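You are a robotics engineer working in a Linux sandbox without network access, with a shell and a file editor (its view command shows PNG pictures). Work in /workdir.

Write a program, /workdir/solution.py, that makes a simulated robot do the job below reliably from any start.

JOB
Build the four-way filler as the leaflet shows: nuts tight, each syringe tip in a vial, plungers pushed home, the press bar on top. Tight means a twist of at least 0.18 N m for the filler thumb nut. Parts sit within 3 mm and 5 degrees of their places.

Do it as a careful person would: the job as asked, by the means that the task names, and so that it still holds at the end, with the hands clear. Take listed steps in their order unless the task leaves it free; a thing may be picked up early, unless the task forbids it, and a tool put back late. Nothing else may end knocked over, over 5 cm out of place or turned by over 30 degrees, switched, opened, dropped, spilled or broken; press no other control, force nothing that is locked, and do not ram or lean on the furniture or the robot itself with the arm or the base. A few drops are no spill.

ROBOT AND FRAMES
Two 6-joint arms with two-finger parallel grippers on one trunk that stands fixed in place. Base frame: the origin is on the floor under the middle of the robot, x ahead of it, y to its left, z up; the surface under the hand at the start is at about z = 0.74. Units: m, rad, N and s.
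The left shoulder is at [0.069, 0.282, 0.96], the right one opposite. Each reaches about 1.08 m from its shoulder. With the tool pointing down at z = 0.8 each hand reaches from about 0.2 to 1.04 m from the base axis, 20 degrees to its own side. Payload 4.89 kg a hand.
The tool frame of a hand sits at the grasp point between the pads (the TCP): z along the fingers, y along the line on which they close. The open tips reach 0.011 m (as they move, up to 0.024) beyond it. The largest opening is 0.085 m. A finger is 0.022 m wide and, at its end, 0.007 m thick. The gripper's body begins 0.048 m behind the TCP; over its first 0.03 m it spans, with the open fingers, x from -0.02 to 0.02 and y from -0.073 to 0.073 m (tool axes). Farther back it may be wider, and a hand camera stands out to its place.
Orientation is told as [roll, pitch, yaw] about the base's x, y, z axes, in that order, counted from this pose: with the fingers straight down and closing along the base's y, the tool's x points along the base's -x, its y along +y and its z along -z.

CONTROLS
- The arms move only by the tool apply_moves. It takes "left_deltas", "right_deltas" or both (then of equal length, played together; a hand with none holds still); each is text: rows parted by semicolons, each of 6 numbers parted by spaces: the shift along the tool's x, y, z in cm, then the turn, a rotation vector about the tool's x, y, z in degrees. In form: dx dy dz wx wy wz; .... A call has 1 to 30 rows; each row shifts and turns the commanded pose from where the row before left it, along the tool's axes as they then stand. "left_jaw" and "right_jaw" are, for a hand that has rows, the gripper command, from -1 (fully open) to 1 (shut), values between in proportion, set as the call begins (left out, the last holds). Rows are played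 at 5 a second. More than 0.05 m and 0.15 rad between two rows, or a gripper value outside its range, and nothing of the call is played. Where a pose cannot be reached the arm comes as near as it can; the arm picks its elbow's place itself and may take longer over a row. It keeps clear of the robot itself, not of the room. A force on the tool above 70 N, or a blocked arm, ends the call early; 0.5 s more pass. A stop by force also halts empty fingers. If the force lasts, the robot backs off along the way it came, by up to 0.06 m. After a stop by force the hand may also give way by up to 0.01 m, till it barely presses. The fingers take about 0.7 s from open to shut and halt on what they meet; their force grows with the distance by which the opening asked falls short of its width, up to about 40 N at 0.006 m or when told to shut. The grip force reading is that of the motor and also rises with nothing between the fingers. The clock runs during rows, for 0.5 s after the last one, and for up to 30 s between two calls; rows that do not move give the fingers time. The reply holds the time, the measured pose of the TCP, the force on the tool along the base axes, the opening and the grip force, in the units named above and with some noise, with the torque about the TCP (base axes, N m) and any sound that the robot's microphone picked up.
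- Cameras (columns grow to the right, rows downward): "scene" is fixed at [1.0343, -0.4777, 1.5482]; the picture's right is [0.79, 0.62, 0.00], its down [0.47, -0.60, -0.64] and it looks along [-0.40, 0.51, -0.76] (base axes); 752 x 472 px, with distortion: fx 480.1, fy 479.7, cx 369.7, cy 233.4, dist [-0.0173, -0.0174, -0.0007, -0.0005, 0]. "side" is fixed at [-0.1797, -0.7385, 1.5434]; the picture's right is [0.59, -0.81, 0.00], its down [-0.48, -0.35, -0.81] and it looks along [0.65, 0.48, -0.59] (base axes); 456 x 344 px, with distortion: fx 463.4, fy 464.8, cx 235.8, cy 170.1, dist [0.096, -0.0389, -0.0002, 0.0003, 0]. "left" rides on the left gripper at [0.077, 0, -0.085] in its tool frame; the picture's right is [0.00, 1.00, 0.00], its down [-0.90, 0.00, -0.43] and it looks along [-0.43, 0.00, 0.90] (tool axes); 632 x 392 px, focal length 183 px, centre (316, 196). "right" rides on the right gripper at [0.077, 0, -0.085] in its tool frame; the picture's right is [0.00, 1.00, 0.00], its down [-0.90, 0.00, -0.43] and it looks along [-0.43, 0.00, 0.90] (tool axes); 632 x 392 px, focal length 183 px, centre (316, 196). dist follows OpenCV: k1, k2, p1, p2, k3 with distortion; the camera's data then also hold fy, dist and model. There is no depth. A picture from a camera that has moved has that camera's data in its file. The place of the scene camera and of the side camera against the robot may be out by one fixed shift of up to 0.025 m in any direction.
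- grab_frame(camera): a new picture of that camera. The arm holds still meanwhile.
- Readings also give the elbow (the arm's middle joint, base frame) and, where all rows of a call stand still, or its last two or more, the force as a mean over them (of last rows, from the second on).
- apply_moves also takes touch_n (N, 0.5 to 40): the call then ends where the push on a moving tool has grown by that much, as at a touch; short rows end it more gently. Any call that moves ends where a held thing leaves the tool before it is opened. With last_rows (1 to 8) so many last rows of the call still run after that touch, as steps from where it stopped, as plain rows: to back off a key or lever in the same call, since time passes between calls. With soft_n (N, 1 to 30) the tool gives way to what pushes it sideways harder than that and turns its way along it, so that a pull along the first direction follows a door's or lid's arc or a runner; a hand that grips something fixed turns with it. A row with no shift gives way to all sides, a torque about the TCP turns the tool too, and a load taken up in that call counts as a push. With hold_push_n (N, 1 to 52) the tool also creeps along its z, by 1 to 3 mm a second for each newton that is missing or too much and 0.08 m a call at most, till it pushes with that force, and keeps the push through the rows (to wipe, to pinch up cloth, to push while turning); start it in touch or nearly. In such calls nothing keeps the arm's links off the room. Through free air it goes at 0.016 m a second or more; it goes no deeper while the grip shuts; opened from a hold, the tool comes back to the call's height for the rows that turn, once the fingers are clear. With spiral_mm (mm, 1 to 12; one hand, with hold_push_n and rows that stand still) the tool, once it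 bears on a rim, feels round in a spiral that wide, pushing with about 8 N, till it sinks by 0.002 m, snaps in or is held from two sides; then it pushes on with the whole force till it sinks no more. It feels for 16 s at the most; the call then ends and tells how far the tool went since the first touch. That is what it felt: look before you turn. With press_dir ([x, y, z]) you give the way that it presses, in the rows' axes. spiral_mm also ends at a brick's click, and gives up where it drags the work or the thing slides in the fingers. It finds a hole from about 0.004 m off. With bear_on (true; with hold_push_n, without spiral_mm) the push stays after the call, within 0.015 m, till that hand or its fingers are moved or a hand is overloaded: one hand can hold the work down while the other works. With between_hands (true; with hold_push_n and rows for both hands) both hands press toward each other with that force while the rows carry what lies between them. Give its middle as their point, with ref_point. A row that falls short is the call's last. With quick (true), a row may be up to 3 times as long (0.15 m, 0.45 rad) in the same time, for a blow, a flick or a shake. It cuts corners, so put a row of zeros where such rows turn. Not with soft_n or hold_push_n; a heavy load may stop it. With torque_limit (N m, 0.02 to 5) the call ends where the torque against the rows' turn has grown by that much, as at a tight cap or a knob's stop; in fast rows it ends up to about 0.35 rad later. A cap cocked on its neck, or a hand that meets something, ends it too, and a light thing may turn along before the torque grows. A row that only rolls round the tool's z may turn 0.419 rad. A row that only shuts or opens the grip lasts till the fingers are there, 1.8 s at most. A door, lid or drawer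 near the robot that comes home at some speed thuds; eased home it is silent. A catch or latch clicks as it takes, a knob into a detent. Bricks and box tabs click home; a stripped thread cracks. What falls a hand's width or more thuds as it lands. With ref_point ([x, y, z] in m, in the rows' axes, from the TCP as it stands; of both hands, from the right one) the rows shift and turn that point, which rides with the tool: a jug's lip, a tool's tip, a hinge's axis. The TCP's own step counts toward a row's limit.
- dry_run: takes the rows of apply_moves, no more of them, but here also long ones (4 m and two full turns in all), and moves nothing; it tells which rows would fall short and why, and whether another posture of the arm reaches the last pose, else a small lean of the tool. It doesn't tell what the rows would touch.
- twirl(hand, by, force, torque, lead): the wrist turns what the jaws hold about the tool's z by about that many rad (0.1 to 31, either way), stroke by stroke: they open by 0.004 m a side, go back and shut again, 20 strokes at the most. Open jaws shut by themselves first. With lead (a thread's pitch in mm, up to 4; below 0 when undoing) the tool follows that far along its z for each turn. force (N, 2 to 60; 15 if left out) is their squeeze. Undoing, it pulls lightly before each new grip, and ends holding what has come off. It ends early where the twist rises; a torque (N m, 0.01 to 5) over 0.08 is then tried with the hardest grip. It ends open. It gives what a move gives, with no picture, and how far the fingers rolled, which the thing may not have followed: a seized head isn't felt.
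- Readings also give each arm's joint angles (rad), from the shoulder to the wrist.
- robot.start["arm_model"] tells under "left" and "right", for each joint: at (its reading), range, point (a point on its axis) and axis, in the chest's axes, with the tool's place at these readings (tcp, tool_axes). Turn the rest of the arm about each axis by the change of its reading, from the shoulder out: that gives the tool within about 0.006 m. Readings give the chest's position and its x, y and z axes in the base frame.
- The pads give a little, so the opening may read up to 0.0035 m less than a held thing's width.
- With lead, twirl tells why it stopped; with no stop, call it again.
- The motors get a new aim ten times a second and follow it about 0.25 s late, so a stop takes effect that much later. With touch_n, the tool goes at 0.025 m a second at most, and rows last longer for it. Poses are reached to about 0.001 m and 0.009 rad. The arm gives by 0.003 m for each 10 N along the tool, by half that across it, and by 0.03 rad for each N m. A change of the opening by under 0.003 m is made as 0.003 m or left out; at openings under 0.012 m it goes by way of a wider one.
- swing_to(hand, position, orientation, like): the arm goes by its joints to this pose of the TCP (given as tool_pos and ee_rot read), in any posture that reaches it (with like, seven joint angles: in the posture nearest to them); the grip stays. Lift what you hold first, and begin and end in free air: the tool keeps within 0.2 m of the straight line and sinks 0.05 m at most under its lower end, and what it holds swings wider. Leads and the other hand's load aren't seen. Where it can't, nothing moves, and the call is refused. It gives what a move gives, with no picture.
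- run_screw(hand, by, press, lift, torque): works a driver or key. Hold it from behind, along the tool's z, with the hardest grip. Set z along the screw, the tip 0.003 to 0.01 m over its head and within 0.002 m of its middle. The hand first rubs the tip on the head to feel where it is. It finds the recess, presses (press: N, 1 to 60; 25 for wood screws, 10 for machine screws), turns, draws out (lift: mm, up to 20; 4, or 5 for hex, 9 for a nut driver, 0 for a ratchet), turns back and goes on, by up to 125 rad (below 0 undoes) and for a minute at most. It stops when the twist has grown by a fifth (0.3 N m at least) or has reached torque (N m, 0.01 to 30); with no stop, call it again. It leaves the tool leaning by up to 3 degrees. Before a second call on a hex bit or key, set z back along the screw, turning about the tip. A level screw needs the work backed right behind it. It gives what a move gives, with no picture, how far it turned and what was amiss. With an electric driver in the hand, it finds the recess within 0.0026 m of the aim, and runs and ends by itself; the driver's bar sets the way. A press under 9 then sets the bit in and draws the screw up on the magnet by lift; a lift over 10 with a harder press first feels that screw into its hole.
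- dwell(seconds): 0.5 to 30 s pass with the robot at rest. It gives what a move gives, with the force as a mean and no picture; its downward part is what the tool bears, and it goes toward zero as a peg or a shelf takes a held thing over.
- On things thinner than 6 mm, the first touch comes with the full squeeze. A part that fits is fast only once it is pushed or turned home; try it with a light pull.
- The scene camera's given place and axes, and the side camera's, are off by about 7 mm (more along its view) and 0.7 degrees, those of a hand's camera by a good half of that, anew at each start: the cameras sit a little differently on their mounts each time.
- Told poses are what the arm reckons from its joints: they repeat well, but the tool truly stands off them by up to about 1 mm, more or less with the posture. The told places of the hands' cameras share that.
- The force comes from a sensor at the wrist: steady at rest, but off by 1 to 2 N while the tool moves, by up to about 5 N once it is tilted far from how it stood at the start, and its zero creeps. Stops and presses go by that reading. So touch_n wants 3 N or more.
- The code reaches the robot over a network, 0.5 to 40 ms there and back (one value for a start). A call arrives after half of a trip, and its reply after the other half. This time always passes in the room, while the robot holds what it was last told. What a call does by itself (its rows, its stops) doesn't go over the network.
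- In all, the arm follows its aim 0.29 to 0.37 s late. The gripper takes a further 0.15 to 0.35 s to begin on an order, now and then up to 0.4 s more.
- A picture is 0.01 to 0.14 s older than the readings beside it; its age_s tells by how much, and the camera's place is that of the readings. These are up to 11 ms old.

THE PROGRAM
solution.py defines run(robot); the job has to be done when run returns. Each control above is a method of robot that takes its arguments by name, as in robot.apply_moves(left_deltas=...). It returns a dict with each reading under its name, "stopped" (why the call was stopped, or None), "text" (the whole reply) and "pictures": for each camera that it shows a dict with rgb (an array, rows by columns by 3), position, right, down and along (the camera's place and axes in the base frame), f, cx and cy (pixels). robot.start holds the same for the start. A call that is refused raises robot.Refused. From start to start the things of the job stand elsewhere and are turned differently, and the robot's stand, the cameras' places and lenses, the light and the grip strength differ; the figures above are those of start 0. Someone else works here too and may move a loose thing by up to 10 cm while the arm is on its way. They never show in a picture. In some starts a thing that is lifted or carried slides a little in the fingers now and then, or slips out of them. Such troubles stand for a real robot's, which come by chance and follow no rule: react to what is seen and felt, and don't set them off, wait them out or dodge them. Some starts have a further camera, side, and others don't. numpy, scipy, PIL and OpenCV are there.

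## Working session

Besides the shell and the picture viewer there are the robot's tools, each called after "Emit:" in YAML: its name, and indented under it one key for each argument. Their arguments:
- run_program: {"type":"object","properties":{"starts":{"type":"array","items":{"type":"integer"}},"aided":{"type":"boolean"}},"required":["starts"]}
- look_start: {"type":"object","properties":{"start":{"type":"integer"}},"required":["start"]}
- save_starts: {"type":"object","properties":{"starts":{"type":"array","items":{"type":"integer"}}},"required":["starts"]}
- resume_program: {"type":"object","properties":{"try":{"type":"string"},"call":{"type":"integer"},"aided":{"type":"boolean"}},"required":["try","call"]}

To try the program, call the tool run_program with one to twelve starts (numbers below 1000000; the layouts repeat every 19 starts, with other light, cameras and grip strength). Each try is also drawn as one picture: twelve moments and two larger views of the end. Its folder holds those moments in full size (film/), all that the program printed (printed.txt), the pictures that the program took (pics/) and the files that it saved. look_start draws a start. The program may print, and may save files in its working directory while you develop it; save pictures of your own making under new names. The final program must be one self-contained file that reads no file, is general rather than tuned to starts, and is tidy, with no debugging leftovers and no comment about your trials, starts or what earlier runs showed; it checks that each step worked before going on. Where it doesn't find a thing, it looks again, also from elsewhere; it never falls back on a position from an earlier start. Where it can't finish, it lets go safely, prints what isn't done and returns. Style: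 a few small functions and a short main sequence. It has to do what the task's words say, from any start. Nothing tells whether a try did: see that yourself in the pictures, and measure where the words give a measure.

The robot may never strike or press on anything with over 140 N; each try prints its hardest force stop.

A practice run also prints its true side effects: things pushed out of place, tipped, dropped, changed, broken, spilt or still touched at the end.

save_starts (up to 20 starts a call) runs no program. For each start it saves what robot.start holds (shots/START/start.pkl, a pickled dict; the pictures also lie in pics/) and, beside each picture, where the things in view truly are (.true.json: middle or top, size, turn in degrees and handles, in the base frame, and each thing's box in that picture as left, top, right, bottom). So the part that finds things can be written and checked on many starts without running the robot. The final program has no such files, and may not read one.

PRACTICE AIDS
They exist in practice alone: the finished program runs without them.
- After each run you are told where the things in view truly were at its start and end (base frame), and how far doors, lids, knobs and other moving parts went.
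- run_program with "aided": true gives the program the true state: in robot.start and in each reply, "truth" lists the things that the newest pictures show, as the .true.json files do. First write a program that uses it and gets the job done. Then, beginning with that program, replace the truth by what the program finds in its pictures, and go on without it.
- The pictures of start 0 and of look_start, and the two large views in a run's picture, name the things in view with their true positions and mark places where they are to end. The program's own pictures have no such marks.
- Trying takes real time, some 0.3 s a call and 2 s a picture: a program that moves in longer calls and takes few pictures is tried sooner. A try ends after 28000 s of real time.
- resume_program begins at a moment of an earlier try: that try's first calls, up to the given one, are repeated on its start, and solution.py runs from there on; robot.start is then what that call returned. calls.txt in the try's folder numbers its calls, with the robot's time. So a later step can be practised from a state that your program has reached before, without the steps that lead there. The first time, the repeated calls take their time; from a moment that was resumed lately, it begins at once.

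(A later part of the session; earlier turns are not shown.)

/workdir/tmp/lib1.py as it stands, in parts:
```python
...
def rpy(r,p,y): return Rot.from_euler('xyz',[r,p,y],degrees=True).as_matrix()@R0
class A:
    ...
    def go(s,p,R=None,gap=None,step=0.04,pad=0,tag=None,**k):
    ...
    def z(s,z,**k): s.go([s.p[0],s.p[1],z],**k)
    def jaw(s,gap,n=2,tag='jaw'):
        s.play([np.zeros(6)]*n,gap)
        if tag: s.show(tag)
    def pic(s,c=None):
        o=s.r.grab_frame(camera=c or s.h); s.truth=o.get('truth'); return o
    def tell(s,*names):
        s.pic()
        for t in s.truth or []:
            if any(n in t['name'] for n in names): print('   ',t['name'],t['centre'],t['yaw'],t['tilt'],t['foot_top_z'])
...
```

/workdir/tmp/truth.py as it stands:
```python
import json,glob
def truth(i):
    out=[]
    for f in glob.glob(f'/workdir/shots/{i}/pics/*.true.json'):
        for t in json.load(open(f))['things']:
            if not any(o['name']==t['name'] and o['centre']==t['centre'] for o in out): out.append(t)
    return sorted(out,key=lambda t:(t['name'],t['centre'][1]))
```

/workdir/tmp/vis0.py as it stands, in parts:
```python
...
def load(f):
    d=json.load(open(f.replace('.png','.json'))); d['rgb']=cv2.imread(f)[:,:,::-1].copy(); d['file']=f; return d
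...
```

Emit:
resume_program:
  try: "019_start18"
  call: 361
  aided: true

```text
start 18: the program ran to its end; ended at 1076 s after 128 calls; force stops 0; side effects: none; picture: runs/020_start18/film.png
truly, at the start (base frame, m): filler base middle [0.702, -0.072, 0.751], turned -93.0 degrees; filler upright middle [0.82, -0.311, 0.824], turned -79.0 degrees; filler upright middle [0.833, -0.374, 0.824], turned -79.0 degrees; syringe plate middle [0.609, -0.361, 0.76], turned -70.0 degrees; glass vial middle [0.587, -0.017, 0.773], turned -140.0 degrees; syringe barrel middle [0.787, 0.354, 0.789], turned -101.0 degrees; glass vial middle [0.627, 0.372, 0.773], turned 161.0 degrees; syringe barrel middle [0.778, 0.307, 0.789], turned -101.0 degrees; glass vial middle [0.592, 0.022, 0.773], turned -165.0 degrees; syringe barrel middle [0.769, 0.26, 0.789], turned -101.0 degrees; glass vial middle [0.489, -0.191, 0.773], turned 160.0 degrees; syringe barrel middle [0.759, 0.213, 0.789], turned -101.0 degrees; press bar middle [0.544, -0.418, 0.765], turned 118.0 degrees; filler thumb nut middle [0.722, 0.116, 0.748], turned -7.0 degrees; filler thumb nut middle [0.475, 0.101, 0.748], turned 66.0 degrees; filler plunger middle [0.668, 0.314, 0.791], turned -84.0 degrees
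truly, at the end (base frame, m): filler base middle [0.702, -0.072, 0.751], turned -93.0 degrees; filler upright middle [0.707, 0.033, 0.824], turned -93.0 degrees; filler upright middle [0.698, -0.177, 0.824], turned -93.0 degrees; syringe plate middle [0.702, -0.072, 0.885], turned 88.0 degrees; glass vial middle [0.699, -0.132, 0.779], turned 37.0 degrees; syringe barrel middle [0.705, -0.013, 0.848], turned -91.0 degrees; glass vial middle [0.701, -0.092, 0.779], turned -22.0 degrees; syringe barrel middle [0.704, -0.052, 0.848], turned -92.0 degrees; glass vial middle [0.703, -0.052, 0.779], turned 12.0 degrees; syringe barrel middle [0.702, -0.092, 0.848], turned -93.0 degrees; glass vial middle [0.706, -0.013, 0.779], turned -22.0 degrees; syringe barrel middle [0.701, -0.132, 0.848], turned -92.0 degrees; press bar middle [0.703, -0.072, 0.909], turned -92.0 degrees; filler thumb nut middle [0.707, 0.033, 0.897], turned -15.0 degrees; filler thumb nut middle [0.698, -0.177, 0.897], turned 51.0 degrees; filler plunger middle [0.701, -0.132, 0.86], turned -92.0 degrees
2.8 -51.9 987.9] [-0.1 -0.4 -2.4] F [0.7, 0.2, -0.1] M [-0.04, 0.13, 0.02] gap 0.0 30.5 t 999.8  
grip [0.6834 0.1703 0.8433] 0.0172
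-2.3 -2.4 -5.9 [-0.00075  -0.001299]
down l [703.5 -13.5 915.2] [-0.2  0.  -2.6] F [0.3, -0.3, 1.5] M [0.05, 0.11, 0.01] gap 0.0172 37.4 t 1033.8 stopped in row 26 (left hand): the force on the tool changed by as much as was asked; the  
jaw l [703.5 -13.5 915.2] [-0.2  0.  -2.6] F [0.7, -0.2, 0.5] M [0.04, 0.13, 0.01] gap 0.0296 0.1 t 1035.3  
touch l [705.3 -12.3 929.7] [-0.2  0.  -2.6] F [0.9, 0.6, 0.3] M [-0.07, 0.15, 0.02] gap 0.0 30.8 t 1040.5 stopped in row 11 (left hand): the force on the tool changed by as much as was asked; the  ['heard: snap']
press l [705.6 -12.3 928.6] [-0.2 -0.3 -2.6] F [-0.3, 0.8, 19.9] M [-0.04, 0.17, 0.0] gap 0.0 27.8 t 1043.2  
up l [705.4 -11.7 989.1] [ 0.   0.1 -2.6] F [0.3, 0.6, 0.4] M [-0.06, 0.07, 0.02] gap 0.0 30.6 t 1044.3  
    syringe barrel [0.705, -0.013, 0.848] -91.0 0 [0.805, 0.891]
    syringe barrel [0.704, -0.052, 0.848] -92.0 0 [0.805, 0.891]
    syringe barrel [0.702, -0.092, 0.848] -92.0 0 [0.805, 0.891]
    syringe barrel [0.699, -0.131, 0.848] -92.0 0 [0.805, 0.891]
    press bar [0.544, -0.418, 0.765] 118.0 0 [0.756, 0.774]
grip [ 0.544  -0.4176  0.7817] 0.03
touch r [703.5 -72.2 930.6] [-0.1 -0.4 87. ] F [0.4, -0.4, -0.1] M [0.12, 0.08, 0.01] gap 0.03 38.4 t 1070.0 stopped in row 15 (right hand): the force on the tool changed by as much as was asked; the 
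    syringe barrel [0.705, -0.013, 0.848] -91.0 0 [0.805, 0.891]
    syringe barrel [0.704, -0.052, 0.848] -92.0 0 [0.805, 0.891]
    syringe barrel [0.702, -0.092, 0.848] -92.0 0 [0.805, 0.891]
    syringe barrel [0.699, -0.131, 0.848] -92.0 0 [0.805, 0.891]
    press bar [0.703, -0.071, 0.914] -93.0 0 [0.904, 0.923]
press r [703.9 -72.6 928.2] [-0.1 -0.6 87. ] F [-0.6, -0.5, 10.4] M [0.29, 0.1, 0.01] gap 0.03 37.5 t 1072.6  
jaw r [703.9 -72.8 928.3] [-0.1 -0.6 87. ] F [-0.3, -0.3, -0.5] M [0.1, 0.0, 0.0] gap 0.0504 0.1 t 1074.5  
SHORT r [702.9 -72.1 993.8] [ 0.2 -0.2 87. ] F [0.5, -0.3, -0.6] M [0.09, 0.08, 0.01] gap 0.0504 0.0 t 1075.5  
    syringe barrel [0.705, -0.013, 0.848] -91.0 0 [0.805, 0.891]
    syringe barrel [0.704, -0.052, 0.848] -92.0 0 [0.805, 0.891]
    syringe barrel [0.702, -0.092, 0.848] -93.0 0 [0.805, 0.891]
    syringe barrel [0.701, -0.132, 0.848] -92.0 0 [0.805, 0.891]
    press bar [0.703, -0.072, 0.909] -92.0 0 [0.9, 0.918]
    filler plunger [0.701, -0.132, 0.86] -92.0 0 [0.816, 0.905]
```

```bash
cd /workdir; cut -c1-190 runs/020_start18/printed.txt | grep -v 'vial\|0.891\]'
```

```text
grip [0.7765 0.3073 0.8477] 0.0208
touch l [702.8 -51.4 913.2] [ 0.   0.3 -2.6] F [-0.4, 0.2, 1.1] M [-0.01, 0.04, 0.02] gap 0.0208 37.7 t 889.5 stopped in row 15 (left hand): the force on the tool changed by as much as was a
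    syringe barrel [0.787, 0.354, 0.789] -101.0 0 [0.746, 0.832]
    syringe barrel [0.704, -0.051, 0.855] -93.0 0 [0.811, 0.898]
jaw l [702.8 -51.4 913.2] [ 0.   0.3 -2.6] F [0.2, 0.1, 0.5] M [-0.01, 0.03, 0.02] gap 0.0316 0.0 t 891.0  
grip [0.7876 0.3534 0.8482] 0.0208
touch l [705.2 -11.9 913.1] [-0.1 -0.2 -3. ] F [0.8, 0.2, 0.6] M [-0.02, 0.1, 0.02] gap 0.0208 37.3 t 917.5 stopped in row 15 (left hand): the force on the tool changed by as much as was ask
    syringe barrel [0.705, -0.011, 0.854] -93.0 0 [0.811, 0.897]
jaw l [705.2 -11.9 913.1] [-0.1 -0.2 -2.5] F [0.5, 0.4, -0.1] M [-0.04, 0.09, 0.01] gap 0.0316 0.1 t 918.9  
grip [0.6728 0.2666 0.8435] 0.0172
-6.3 [0. 0.]
down l [701.2 -91.9 915. ] [ 0.2  0.1 -2.8] F [0.3, 0.3, 1.1] M [-0.01, 0.1, 0.01] gap 0.0172 37.3 t 945.5 stopped in row 25 (left hand): the force on the tool changed by as much as was aske
jaw l [701.2 -91.9 915. ] [ 0.2  0.1 -2.8] F [0.4, 0.2, 0.3] M [-0.01, 0.09, 0.01] gap 0.0296 0.1 t 947.0  
touch l [701.1 -91.7 930.3] [ 0.2  0.1 -2.8] F [0.3, 0.5, 1.7] M [-0.06, 0.03, 0.01] gap 0.0 27.6 t 952.8 stopped in row 11 (left hand): the force on the tool changed by as much as was asked
press l [701.6 -92.4 928.4] [ 0.  -0.3 -2.8] F [-1.1, 1.0, 20.1] M [0.04, 0.11, 0.04] gap 0.0 28.2 t 955.4  ['heard: snap']
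up l [701.2 -91.7 989.7] [ 0.3  0.2 -2.8] F [0.4, 0.8, 0.6] M [-0.12, 0.09, 0.0] gap 0.0 30.7 t 956.4  
grip [0.6783 0.2176 0.8425] 0.0172
-1.9 -1.9 -6.4 [-0.00075  -0.001299]
down l [702.9 -53.4 915.1] [ 0.1 -0.1 -2.4] F [0.7, -0.2, 0.2] M [0.04, 0.1, 0.01] gap 0.0172 38.5 t 989.3 stopped in row 26 (left hand): the force on the tool changed by as much as was aske
jaw l [702.9 -53.4 915.1] [ 0.1 -0.1 -2.4] F [0.6, -0.1, -0.3] M [0.02, 0.08, 0.01] gap 0.0296 0.1 t 990.7  
touch l [702.7 -51.9 930. ] [ 0.1 -0.1 -2.4] F [0.2, 0.1, 0.8] M [-0.03, 0.07, 0.02] gap 0.0 27.7 t 996.1 stopped in row 11 (left hand): the force on the tool changed by as much as was asked
press l [703.2 -52.7 928.6] [-0.1 -0.4 -2.4] F [-1.8, 0.8, 19.3] M [0.03, 0.11, 0.02] gap 0.0 28.0 t 998.7  ['heard: snap']
up l [702.8 -51.9 987.9] [-0.1 -0.4 -2.4] F [0.7, 0.2, -0.1] M [-0.04, 0.13, 0.02] gap 0.0 30.5 t 999.8  
grip [0.6834 0.1703 0.8433] 0.0172
-2.3 -2.4 -5.9 [-0.00075  -0.001299]
down l [703.5 -13.5 915.2] [-0.2  0.  -2.6] F [0.3, -0.3, 1.5] M [0.05, 0.11, 0.01] gap 0.0172 37.4 t 1033.8 stopped in row 26 (left hand): the force on the tool changed by as much as was as
jaw l [703.5 -13.5 915.2] [-0.2  0.  -2.6] F [0.7, -0.2, 0.5] M [0.04, 0.13, 0.01] gap 0.0296 0.1 t 1035.3  
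touch l [705.3 -12.3 929.7] [-0.2  0.  -2.6] F [0.9, 0.6, 0.3] M [-0.07, 0.15, 0.02] gap 0.0 30.8 t 1040.5 stopped in row 11 (left hand): the force on the tool changed by as much as was aske
press l [705.6 -12.3 928.6] [-0.2 -0.3 -2.6] F [-0.3, 0.8, 19.9] M [-0.04, 0.17, 0.0] gap 0.0 27.8 t 1043.2  
up l [705.4 -11.7 989.1] [ 0.   0.1 -2.6] F [0.3, 0.6, 0.4] M [-0.06, 0.07, 0.02] gap 0.0 30.6 t 1044.3  
    press bar [0.544, -0.418, 0.765] 118.0 0 [0.756, 0.774]
grip [ 0.544  -0.4176  0.7817] 0.03
touch r [703.5 -72.2 930.6] [-0.1 -0.4 87. ] F [0.4, -0.4, -0.1] M [0.12, 0.08, 0.01] gap 0.03 38.4 t 1070.0 stopped in row 15 (right hand): the force on the tool changed by as much as was a
    press bar [0.703, -0.071, 0.914] -93.0 0 [0.904, 0.923]
press r [703.9 -72.6 928.2] [-0.1 -0.6 87. ] F [-0.6, -0.5, 10.4] M [0.29, 0.1, 0.01] gap 0.03 37.5 t 1072.6  
jaw r [703.9 -72.8 928.3] [-0.1 -0.6 87. ] F [-0.3, -0.3, -0.5] M [0.1, 0.0, 0.0] gap 0.0504 0.1 t 1074.5  
SHORT r [702.9 -72.1 993.8] [ 0.2 -0.2 87. ] F [0.5, -0.3, -0.6] M [0.09, 0.08, 0.01] gap 0.0504 0.0 t 1075.5  
    press bar [0.703, -0.072, 0.909] -92.0 0 [0.9, 0.918]
    filler plunger [0.701, -0.132, 0.86] -92.0 0 [0.816, 0.905]
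```

View /workdir/runs/020_start18/film.png

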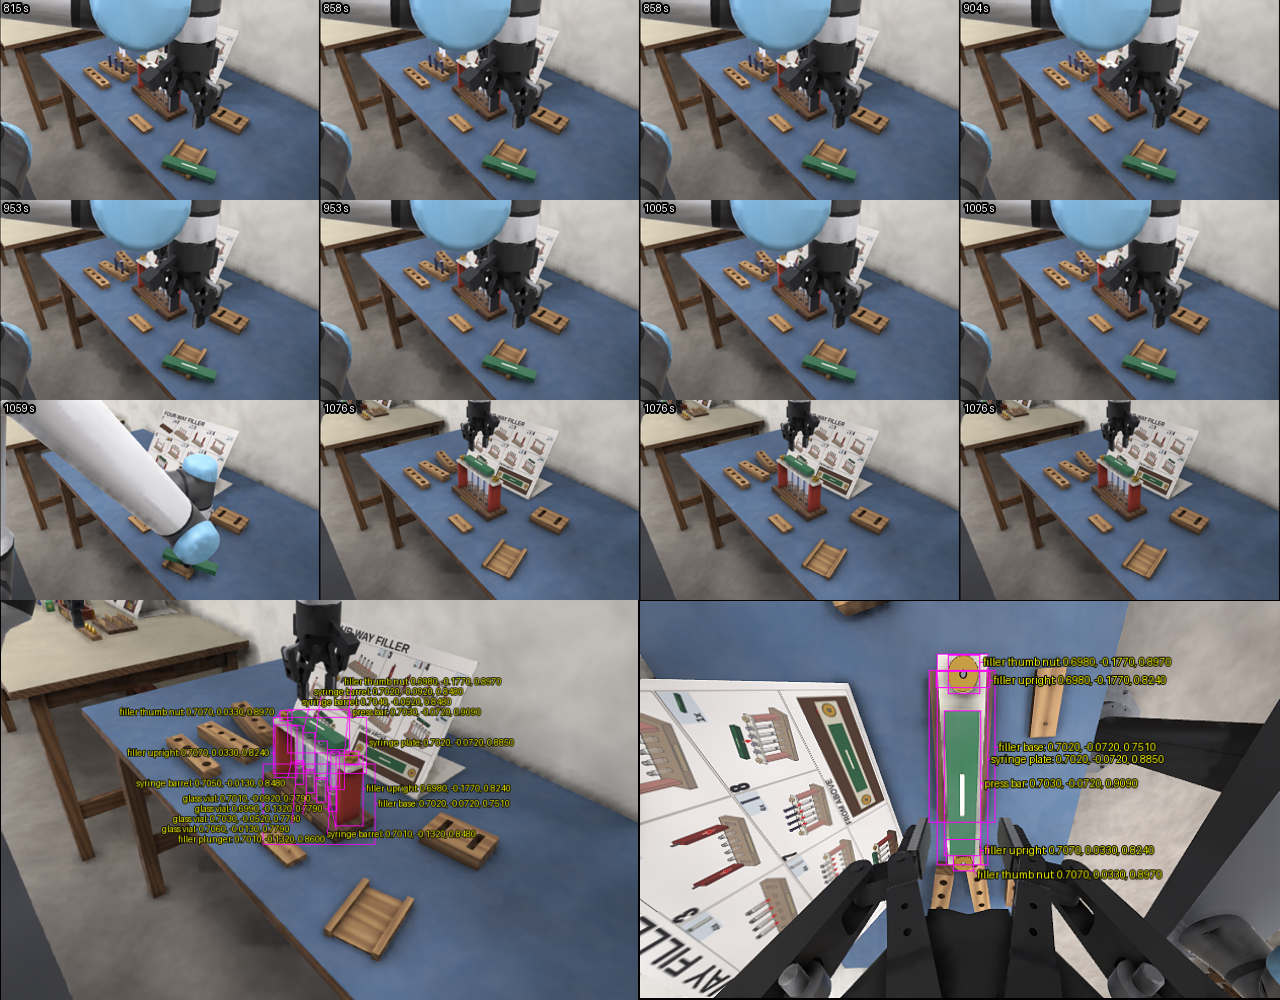

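```bash
cd /workdir
ls runs/020_start18/pics/*.png | tail -14 | xargs -n1 basename | tr '\n' ' '; ls runs/020_start18/film
```

```text
453_left.png 456_left.png 469_left.png 476_left.png 479_left.png 497_left.png 505_left.png 508_left.png 527_right.png 535_right.png 537_right.png 540_right.png 544_right.png 545_scene.png 00_815s.png
01_858s.png
02_858s.png
03_904s.png
04_953s.png
05_953s.png
06_1005s.png
07_1005s.png
08_1059s.png
09_1076s.png
10_1076s.png
11_1076s.png
```

```bash
cd /workdir; python3 - <<'E'
import sys; sys.path.insert(0,'tmp')
from truth import truth
for t in truth(8):
    if 'base' in t['name']: print(t)
E
cat tmp/lib1.py > solution.py; cat >> solution.py <<'E'
def Y(a): return rpy(0,0,(a+90)%180-90)
def run(robot):
    L=A(robot,'left'); R=A(robot,'right'); H=R
    b=[t for t in robot.start['truth'] if 'base' in t['name']][0]; c=np.array(b['centre'])
    p=c+[0,-0.1208,0]; p[2]=0.95
    H.go(p,Y(0),gap=0.0235,pad=4); H.pic(); H.z(0.80); H.z(0.774,touch_n=4,step=0.002,tag='in'); H.jaw(0); H.pic()
    for k in range(4):
        H.go(H.p+[-0.03,0,0],step=0.004,tag='drag')
    H.go(H.p,Y(20),step=0.004,tag='turn'); H.go(H.p,Y(35),step=0.004,tag='turn')
    H.jaw(0.0235); H.z(0.95); H.tell('base')
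E
```

```text
{'name': 'filler base', 'centre': [0.912, -0.033, 0.751], 'size': [0.26, 0.096, 0.022], 'yaw': -90.0, 'tilt': 0, 'foot_top_z': [0.74, 0.762], 'box': [138, 123, 179, 197]}
```

Emit:
run_program:
  starts: [8]
  aided: true

```text
start 8: the program ran to its end; ended at 24 s after 15 calls; force stops 0; side effects: none; picture: runs/021_start8/film.png
truly, at the start (base frame, m): filler base middle [0.912, -0.033, 0.751], turned -90.0 degrees; filler upright middle [0.873, -0.247, 0.824], turned -97.0 degrees; filler upright middle [0.865, -0.31, 0.824], turned -97.0 degrees; syringe plate middle [0.776, -0.349, 0.76], turned -88.0 degrees; glass vial middle [0.625, -0.015, 0.773], turned -3.0 degrees; syringe barrel middle [0.904, 0.348, 0.789], turned -80.0 degrees; glass vial middle [0.6, 0.051, 0.773], turned -48.0 degrees; syringe barrel middle [0.912, 0.301, 0.789], turned -80.0 degrees; glass vial middle [0.703, 0.395, 0.773], turned -58.0 degrees; syringe barrel middle [0.921, 0.254, 0.789], turned -80.0 degrees; glass vial middle [0.788, 0.385, 0.773], turned 154.0 degrees; syringe barrel middle [0.929, 0.206, 0.789], turned -80.0 degrees; press bar middle [0.648, -0.32, 0.755], turned 78.0 degrees; filler thumb nut middle [0.66, -0.004, 0.753], turned 121.0 degrees; filler thumb nut middle [0.61, -0.191, 0.748], turned -174.0 degrees; filler plunger middle [0.772, 0.287, 0.791], turned -83.0 degrees
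truly, at the end (base frame, m): filler base middle [0.76, -0.043, 0.751], turned -72.0 degrees; filler upright middle [0.873, -0.247, 0.824], turned -97.0 degrees; filler upright middle [0.865, -0.31, 0.824], turned -97.0 degrees; syringe plate middle [0.776, -0.349, 0.76], turned -88.0 degrees; glass vial middle [0.625, -0.015, 0.773], turned -3.0 degrees; syringe barrel middle [0.904, 0.348, 0.789], turned -80.0 degrees; glass vial middle [0.6, 0.051, 0.773], turned -48.0 degrees; syringe barrel middle [0.912, 0.301, 0.789], turned -80.0 degrees; glass vial middle [0.703, 0.395, 0.773], turned -58.0 degrees; syringe barrel middle [0.921, 0.254, 0.789], turned -80.0 degrees; glass vial middle [0.788, 0.385, 0.773], turned 154.0 degrees; syringe barrel middle [0.929, 0.206, 0.789], turned -80.0 degrees; press bar middle [0.648, -0.32, 0.755], turned 78.0 degrees; filler thumb nut middle [0.644, -0.012, 0.753], turned 108.0 degrees; filler thumb nut middle [0.61, -0.191, 0.748], turned -174.0 degrees; filler plunger middle [0.772, 0.287, 0.791], turned -83.0 degrees
in r [ 911.9 -153.8  779.7] [0.  0.2 0. ] F [0.1, -0.5, 0.7] M [0.06, -0.02, 0.0] gap 0.0235 0.1 t 8.3 stopped in row 14 (right hand): the force on the tool changed by as much as was asked; the 
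jaw r [ 911.9 -153.3  779.7] [0.1 0.1 0.3] F [0.3, 2.1, 0.1] M [0.17, -0.35, 0.18] gap 0.0184 35.7 t 9.7  
drag r [ 883.4 -155.   779. ] [ 0.  -0.1 -1.5] F [5.6, -0.2, 0.1] M [0.12, 0.03, -0.84] gap 0.0189 36.4 t 12.0  
drag r [ 852.4 -154.7  778.7] [-0.1 -0.1 -1.5] F [4.2, -0.7, -0.2] M [-0.12, -0.26, -0.74] gap 0.0192 35.7 t 14.3  
drag r [ 822.3 -155.8  778.7] [-0.1 -0.1 -1.5] F [4.8, -0.6, -0.5] M [0.1, 0.08, -0.71] gap 0.0192 35.9 t 16.5  
drag r [ 792.9 -156.4  778.8] [ 0.  -0.2 -1.6] F [4.4, -1.0, -0.3] M [0.07, -0.07, -0.76] gap 0.0197 36.0 t 18.8  
turn r [ 792.4 -156.5  779.8] [ 0.  -0.2 19.1] F [3.1, -1.2, 0.1] M [0.13, 0.0, -0.99] gap 0.0243 35.9 t 20.0  
turn r [ 792.6 -155.7  780.4] [ 0.  -0.2 34.1] F [2.0, 0.2, 0.8] M [0.07, -0.2, -1.14] gap 0.0265 35.8 t 21.1  
jaw r [ 792.6 -155.8  780.4] [ 0.   0.  34.6] F [2.8, -0.6, 1.5] M [0.08, -0.07, -0.91] gap 0.0265 21.5 t 22.8  
SHORT r [ 791.1 -155.3  898.8] [-0.2 -0.2 36.5] F [-0.1, -0.1, 0.1] M [0.01, -0.01, 0.01] gap 0.0232 0.0 t 24.0 stopped in row 4 (right hand): the held thing left the tool; the commanded pose is now the 
    filler base [0.76, -0.043, 0.751] -72.0 0 [0.74, 0.762]
```

```bash
cd /workdir
python3 - <<'E'
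import pickle,numpy as np
s=pickle.load(open('shots/0/start.pkl','rb'))
print([k for k in s])
for h in('left','right'):
    m=s['arm_model'][h]; print(h,{k:v for k,v in m.items() if k!='joints'} if isinstance(m,dict) else m)
    for j in m.get('joints',[]): print(j)
for i in range(19):
    s=pickle.load(open(f'shots/{i}/start.pkl','rb')); print(i,s['chest position'],s['left_tool_pos'],s['right_tool_pos'],np.round(s['left_ee_rot'],2),np.round(s['right_ee_rot'],2))
print({k:(v if k!='rgb' else v.shape) for k,v in s['pictures']['left'].items()})
E
```

```text
['stopped', 'text', 't', 'left_tool_pos', 'left_ee_rot', 'left_ft_force', 'left_moment', 'left_finger_gap', 'left_grasp_force', 'left_joint angles', 'left_elbow', 'right_tool_pos', 'right_ee_rot', 'right_ft_force', 'right_moment', 'right_finger_gap', 'right_grasp_force', 'right_joint angles', 'right_elbow', 'chest position', 'chest axes', 'pictures', 'arm_model']
left {'at': [-0.06353, -0.01885, 0.0, 1.82317, 1.80397, 1.57062, -0.06318], 'range': [[-2.96706, 2.96706], [-1.65806, 1.95477], [0.0, 0.0], [0.03491, 2.86234], [-1.15192, 4.76475], [-2.96706, 2.96706], [-3.05433, 3.05433]], 'point': [[0.06, 0.42, 0.0], [0.0688, 0.2823, 0.0], [0.0688, 0.2823, 0.0], [0.0525, 0.4125, 0.4249], [0.4331, 0.4367, 0.3342], [0.4411, 0.3099, 0.3342], [0.5409, 0.3163, 0.2342]], 'axis': [[0.0, 0.0, -1.0], [-0.0634, 0.998, 0.0], [0.0, 0.0, 0.0], [-0.0634, 0.998, 0.0], [0.0634, -0.998, 0.0], [0.998, 0.0634, -0.0003], [0.0003, 0.0001, 1.0]], 'slides': [False, False, False, False, False, False, False], 'tcp': [0.5409, 0.3163, 0.0921], 'tool_axes': [[-1.0, -0.0003, 0.0003], [-0.0003, 1.0, -0.0001], [-0.0003, -0.0001, -1.0]]}
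right {'at': [0.06126, 0.2536, 0.0, 1.63694, 1.88897, 1.5708, 0.06056], 'range': [[-2.96706, 2.96706], [-1.65806, 1.95477], [0.0, 0.0], [0.03491, 2.86234], [-1.15192, 4.76475], [-2.96706, 2.96706], [-3.05433, 3.05433]], 'point': [[0.06, -0.42, 0.0], [0.0516, -0.2823, 0.0], [0.0516, -0.2823, 0.0], [0.166, -0.4065, 0.4114], [0.5375, -0.3837, 0.2882], [0.5297, -0.257, 0.2882], [0.6293, -0.2509, 0.188]], 'axis': [[0.0, 0.0, 1.0], [-0.0612, 0.9981, 0.0], [0.0, 0.0, 0.0], [-0.0612, 0.9981, 0.0], [0.0612, -0.9981, 0.0], [-0.9981, -0.0612, 0.0017], [-0.0017, -0.0001, -1.0]], 'slides': [False, False, False, False, False, False, False], 'tcp': [0.6291, -0.2509, 0.046], 'tool_axes': [[-1.0, -0.0007, 0.0017], [-0.0007, 1.0, -0.0001], [-0.0017, -0.0001, -1.0]]}
0 [-0.0001, 0.0, 0.9599] [0.5408, 0.3164, 1.0521] [0.629, -0.2509, 1.0061] [0. 0. 0.] [0. 0. 0.]
1 [0.0001, -0.0, 0.9601] [0.5175, 0.2165, 1.0343] [0.7016, -0.2898, 1.014] [ 0. -0.  0.] [0. 0. 0.]
2 [-0.0001, -0.0, 0.96] [0.6502, 0.2286, 1.0138] [0.7076, -0.39, 0.9983] [0. 0. 0.] [0. 0. 0.]
3 [0.0002, 0.0001, 0.9602] [0.6795, 0.2228, 1.0142] [0.7174, -0.327, 0.9981] [0. 0. 0.] [0. 0. 0.]
4 [-0.0, -0.0001, 0.96] [0.6778, 0.3495, 1.019] [0.5293, -0.1842, 1.0424] [0. 0. 0.] [0. 0. 0.]
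5 [-0.0001, 0.0001, 0.96] [0.6634, 0.1964, 1.0289] [0.5626, -0.3404, 0.9863] [0. 0. 0.] [0. 0. 0.]
6 [-0.0002, -0.0, 0.9598] [0.5526, 0.2461, 1.0438] [0.6381, -0.2682, 1.0206] [-0.  0.  0.] [0. 0. 0.]
7 [-0.0, 0.0002, 0.9601] [0.5441, 0.3361, 1.0076] [0.6384, -0.2887, 1.033] [0. 0. 0.] [ 0. -0.  0.]
8 [0.0001, -0.0, 0.9601] [0.6748, 0.2915, 1.0282] [0.5409, -0.1467, 1.0008] [0. 0. 0.] [0. 0. 0.]
9 [0.0001, -0.0001, 0.96] [0.5754, 0.2971, 1.088] [0.5771, -0.213, 1.0024] [0. 0. 0.] [0. 0. 0.]
10 [0.0, -0.0, 0.96] [0.53, 0.182, 1.0888] [0.6502, -0.3432, 1.069] [ 0. -0.  0.] [0. 0. 0.]
11 [-0.0, 0.0001, 0.9601] [0.3617, 0.6498, 1.004] [0.645, -0.1371, 1.0205] [-0.  0.  0.] [0. 0. 0.]
12 [-0.0, -0.0002, 0.96] [0.6532, 0.2748, 1.0574] [0.5865, -0.2008, 1.0919] [0. 0. 0.] [-0.  0.  0.]
13 [0.0001, -0.0001, 0.9601] [0.545, 0.1313, 1.0638] [0.6608, -0.3686, 1.0294] [0. 0. 0.] [-0.  0.  0.]
14 [-0.0002, -0.0001, 0.9601] [0.6159, 0.1908, 1.0155] [0.5379, -0.3098, 1.0139] [0. 0. 0.] [0. 0. 0.]
15 [-0.0001, 0.0, 0.96] [0.5932, 0.2791, 1.0517] [0.5247, -0.1987, 1.0717] [0. 0. 0.] [ 0.  0. -0.]
16 [0.0, -0.0001, 0.96] [0.4875, 0.2772, 1.0844] [0.5335, -0.1715, 1.0366] [0. 0. 0.] [0. 0. 0.]
17 [0.0, 0.0001, 0.9599] [0.619, 0.2848, 1.0596] [0.5704, -0.248, 1.0883] [0. 0. 0.] [0. 0. 0.]
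18 [0.0001, -0.0001, 0.9602] [0.5702, 0.1819, 1.0563] [0.5997, -0.305, 1.0261] [0. 0. 0.] [0. 0. 0.]
{'position': array([0.4939, 0.1827, 1.1408]), 'right': array([2.e-04, 1.e+00, 2.e-04]), 'down': array([ 9.025e-01, -3.000e-04,  4.308e-01]), 'along': array([ 4.308e-01,  2.000e-04, -9.025e-01]), 'f': 183.1, 'cx': 316.0, 'cy': 196.0, 'age_s': 0.097, 'rgb': (392, 632, 3)}
```

```bash
mkdir -p /workdir/src; cd /workdir; cat > src/a_motion.py <<'E'
"""Builds the four-way filler.

The hand cameras find the parts, a planner picks a hand and a grasp for each,
and every part is felt into its seat and checked before the next one is fetched.
Lengths are in metres, angles in degrees, poses are 4 x 4 matrices in the base frame.
"""
from dataclasses import dataclass, field
from itertools import product

import cv2
import numpy as np
from numpy.linalg import inv, norm
from scipy import ndimage
from scipy.spatial.transform import Rotation

TABLE = 0.74
DOWN = np.diag([-1.0, 1.0, -1.0, 1.0])


class Setback(Exception):
    """A step did not work out."""


# ------------------------------------------------------------------ poses

def frame(position=(0, 0, 0), yaw=0, pitch=0, roll=0):
    pose = np.eye(4)
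    pose[:3, :3] = Rotation.from_euler("xyz", [roll, pitch, yaw], degrees=True).as_matrix()
    pose[:3, 3] = position
    return pose


def twist(step):
    """The pose made of a shift and a rotation vector (rad)."""
    pose = np.eye(4)
    pose[:3, :3] = cv2.Rodrigues(np.array(step[3:], float))[0]
    pose[:3, 3] = step[:3]
    return pose


def untwist(pose):
    return np.r_[pose[:3, 3], Rotation.from_matrix(pose[:3, :3]).as_rotvec()]


def shifted(pose, x=0.0, y=0.0, z=0.0):
    pose = pose.copy()
    pose[..., :3, 3] += (x, y, z)
    return pose


def carry(pose, points):
    return points @ np.swapaxes(pose[..., :3, :3], -1, -2) + pose[..., None, :3, 3]


def unit(vectors):
    return vectors / np.maximum(norm(vectors, axis=-1, keepdims=True), 1e-12)


def heading(pose):
    return np.degrees(np.arctan2(pose[1, 0], pose[0, 0]))


def lean(pose):
    return np.degrees(np.arccos(np.clip(pose[2, 2], -1, 1)))


def apart(a, b):
    return norm(a[:2, 3] - b[:2, 3])


# ------------------------------------------------------------------ arms

def posture(side, tools):
    """For tool poses: the arm's spare reach, the wrist's roll (rad) and points in its links."""
    along = tools[..., :3, 2]
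    shoulder = np.array([0.06, 0.42 * side, 0.96])
    wrist = tools[..., :3, 3] - 0.242 * along
    x, y = np.moveaxis((wrist - shoulder)[..., :2], -1, 0)
    swing = np.arctan2(y, x) + side * np.arcsin(0.134 / np.maximum(np.hypot(x, y), 0.135))
    across = np.stack([-np.sin(swing), np.cos(swing), 0 * swing], -1)
    out = unit(np.cross(along, across))
    knuckle = wrist - 0.1 * out
    forearm = knuckle + side * 0.134 * across
    span = norm(forearm - shoulder, axis=-1, keepdims=True)
    ray = (forearm - shoulder) / span
    rise = np.sqrt(np.maximum(0.409 ** 2 - span ** 2 / 4, 0))
    elbow = (forearm + shoulder) / 2 + rise * np.cross(ray, across)
    camera_side = tools[..., :3, 0]
    roll = np.arctan2((camera_side * np.cross(along, out)).sum(-1), -(camera_side * out).sum(-1))
    links = [wrist, knuckle, (knuckle + forearm) / 2]
    links += [forearm + share * (elbow - forearm) for share in (0, 0.15, 0.3, 0.5)]
    return np.minimum(0.808 - span[..., 0], span[..., 0] - 0.2), roll, np.stack(links, -2)


def in_reach(side, tools):
    spare, roll, _ = posture(side, tools)
    return (spare > 0) & (abs(roll) < 2.95)


def between(side, start, goal, step):
    """Tool poses on the straight way to the goal; the wrist stays off its stop."""
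    roll = posture(side, start)[1] - posture(side, goal)[1]
    rest = untwist(goal @ twist([0, 0, 0, 0, 0, -roll]) @ inv(start))[3:]
    way = goal[:3, 3] - start[:3, 3]
    count = int(np.ceil(max(norm(way) / step, (abs(roll) + norm(rest)) / 0.13, 1) - 1e-6))
    shares = np.arange(1, count + 1)[:, None] / count
    poses = np.tile(np.eye(4), (count, 1, 1))
    poses[:, :3, :3] = (Rotation.from_rotvec(shares * rest).as_matrix() @ start[:3, :3]
                        @ Rotation.from_rotvec(shares * [0, 0, roll]).as_matrix())
    poses[:, :3, 3] = start[:3, 3] + shares * way
    return poses


class Hand:
    """One arm with its gripper and camera."""

    def __init__(self, robot, name):
        self.robot, self.name = robot, name
        self.side = 1 if name == "left" else -1
        self.eye = np.eye(4)
        self.opening = 0.085
        self.read(robot.start)
        self.aim = self.pose

    def read(self, reply):
        self.reply = reply
        roll, pitch, yaw = np.degrees(reply[self.name + "_ee_rot"])
        self.pose = frame(reply[self.name + "_tool_pos"], yaw, pitch, roll) @ DOWN
        self.gap = reply[self.name + "_finger_gap"]
        self.stopped = reply["stopped"] or ""

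    def play(self, poses, **options):
        """Runs through tool poses; tells whether nothing stopped the hand."""
        for first in range(0, len(poses), 30):
            chain = [self.aim, *poses[first:first + 30]]
            steps = [untwist(inv(a) @ b) for a, b in zip(chain, chain[1:])]
            rows = ";".join(" ".join(f"{v:.4f}" for v in np.r_[100 * s[:3], np.degrees(s[3:])])
                            for s in steps)
            jaw = float(np.clip(1 - self.opening / 0.0425, -1, 1))
            self.read(self.robot.apply_moves(**{self.name + "_deltas": rows, self.name + "_jaw": jaw},
                                             **options))
            miss = untwist(inv(chain[-1]) @ self.pose)
            settled = not self.stopped and norm(miss[:3]) < 0.003 and norm(miss[3:]) < 0.03
            self.aim = chain[-1] @ twist(0.25 * miss) if settled else self.pose
            if self.stopped:
                return False
        return True

    def move(self, goal, step=0.03, **options):
        return self.play(between(self.side, self.aim, goal, step), **options)

    def set_jaws(self, opening):
        self.opening = opening
        self.play([self.aim] * 2)
E
cat src/a_motion.py > solution.py; cat >> solution.py <<'E'
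def run(robot):
    L,R=Hand(robot,'left'),Hand(robot,'right')
    def park(h): h.move(frame((0.40,0.55*h.side,1.08))@DOWN,0.045)
    park(R)
    for h in (L,R):
        for k,y in enumerate((0.48,0.28,0.08)):
            row=[(0.50,0),(0.69,0),(0.89,-15)]
            for x,p in (row if k%2==0 else row[::-1]):
                g=frame((x,y*h.side,1.01),pitch=p)@DOWN
                h.move(g,0.045); robot.grab_frame(camera=h.name)
                if h.stopped or norm(h.pose[:3,3]-g[:3,3])>0.002: print(h.name,x,y,h.stopped,h.pose[:3,3],posture(h.side,g)[:2])
        park(h)
E
```

```text
(no output)
```

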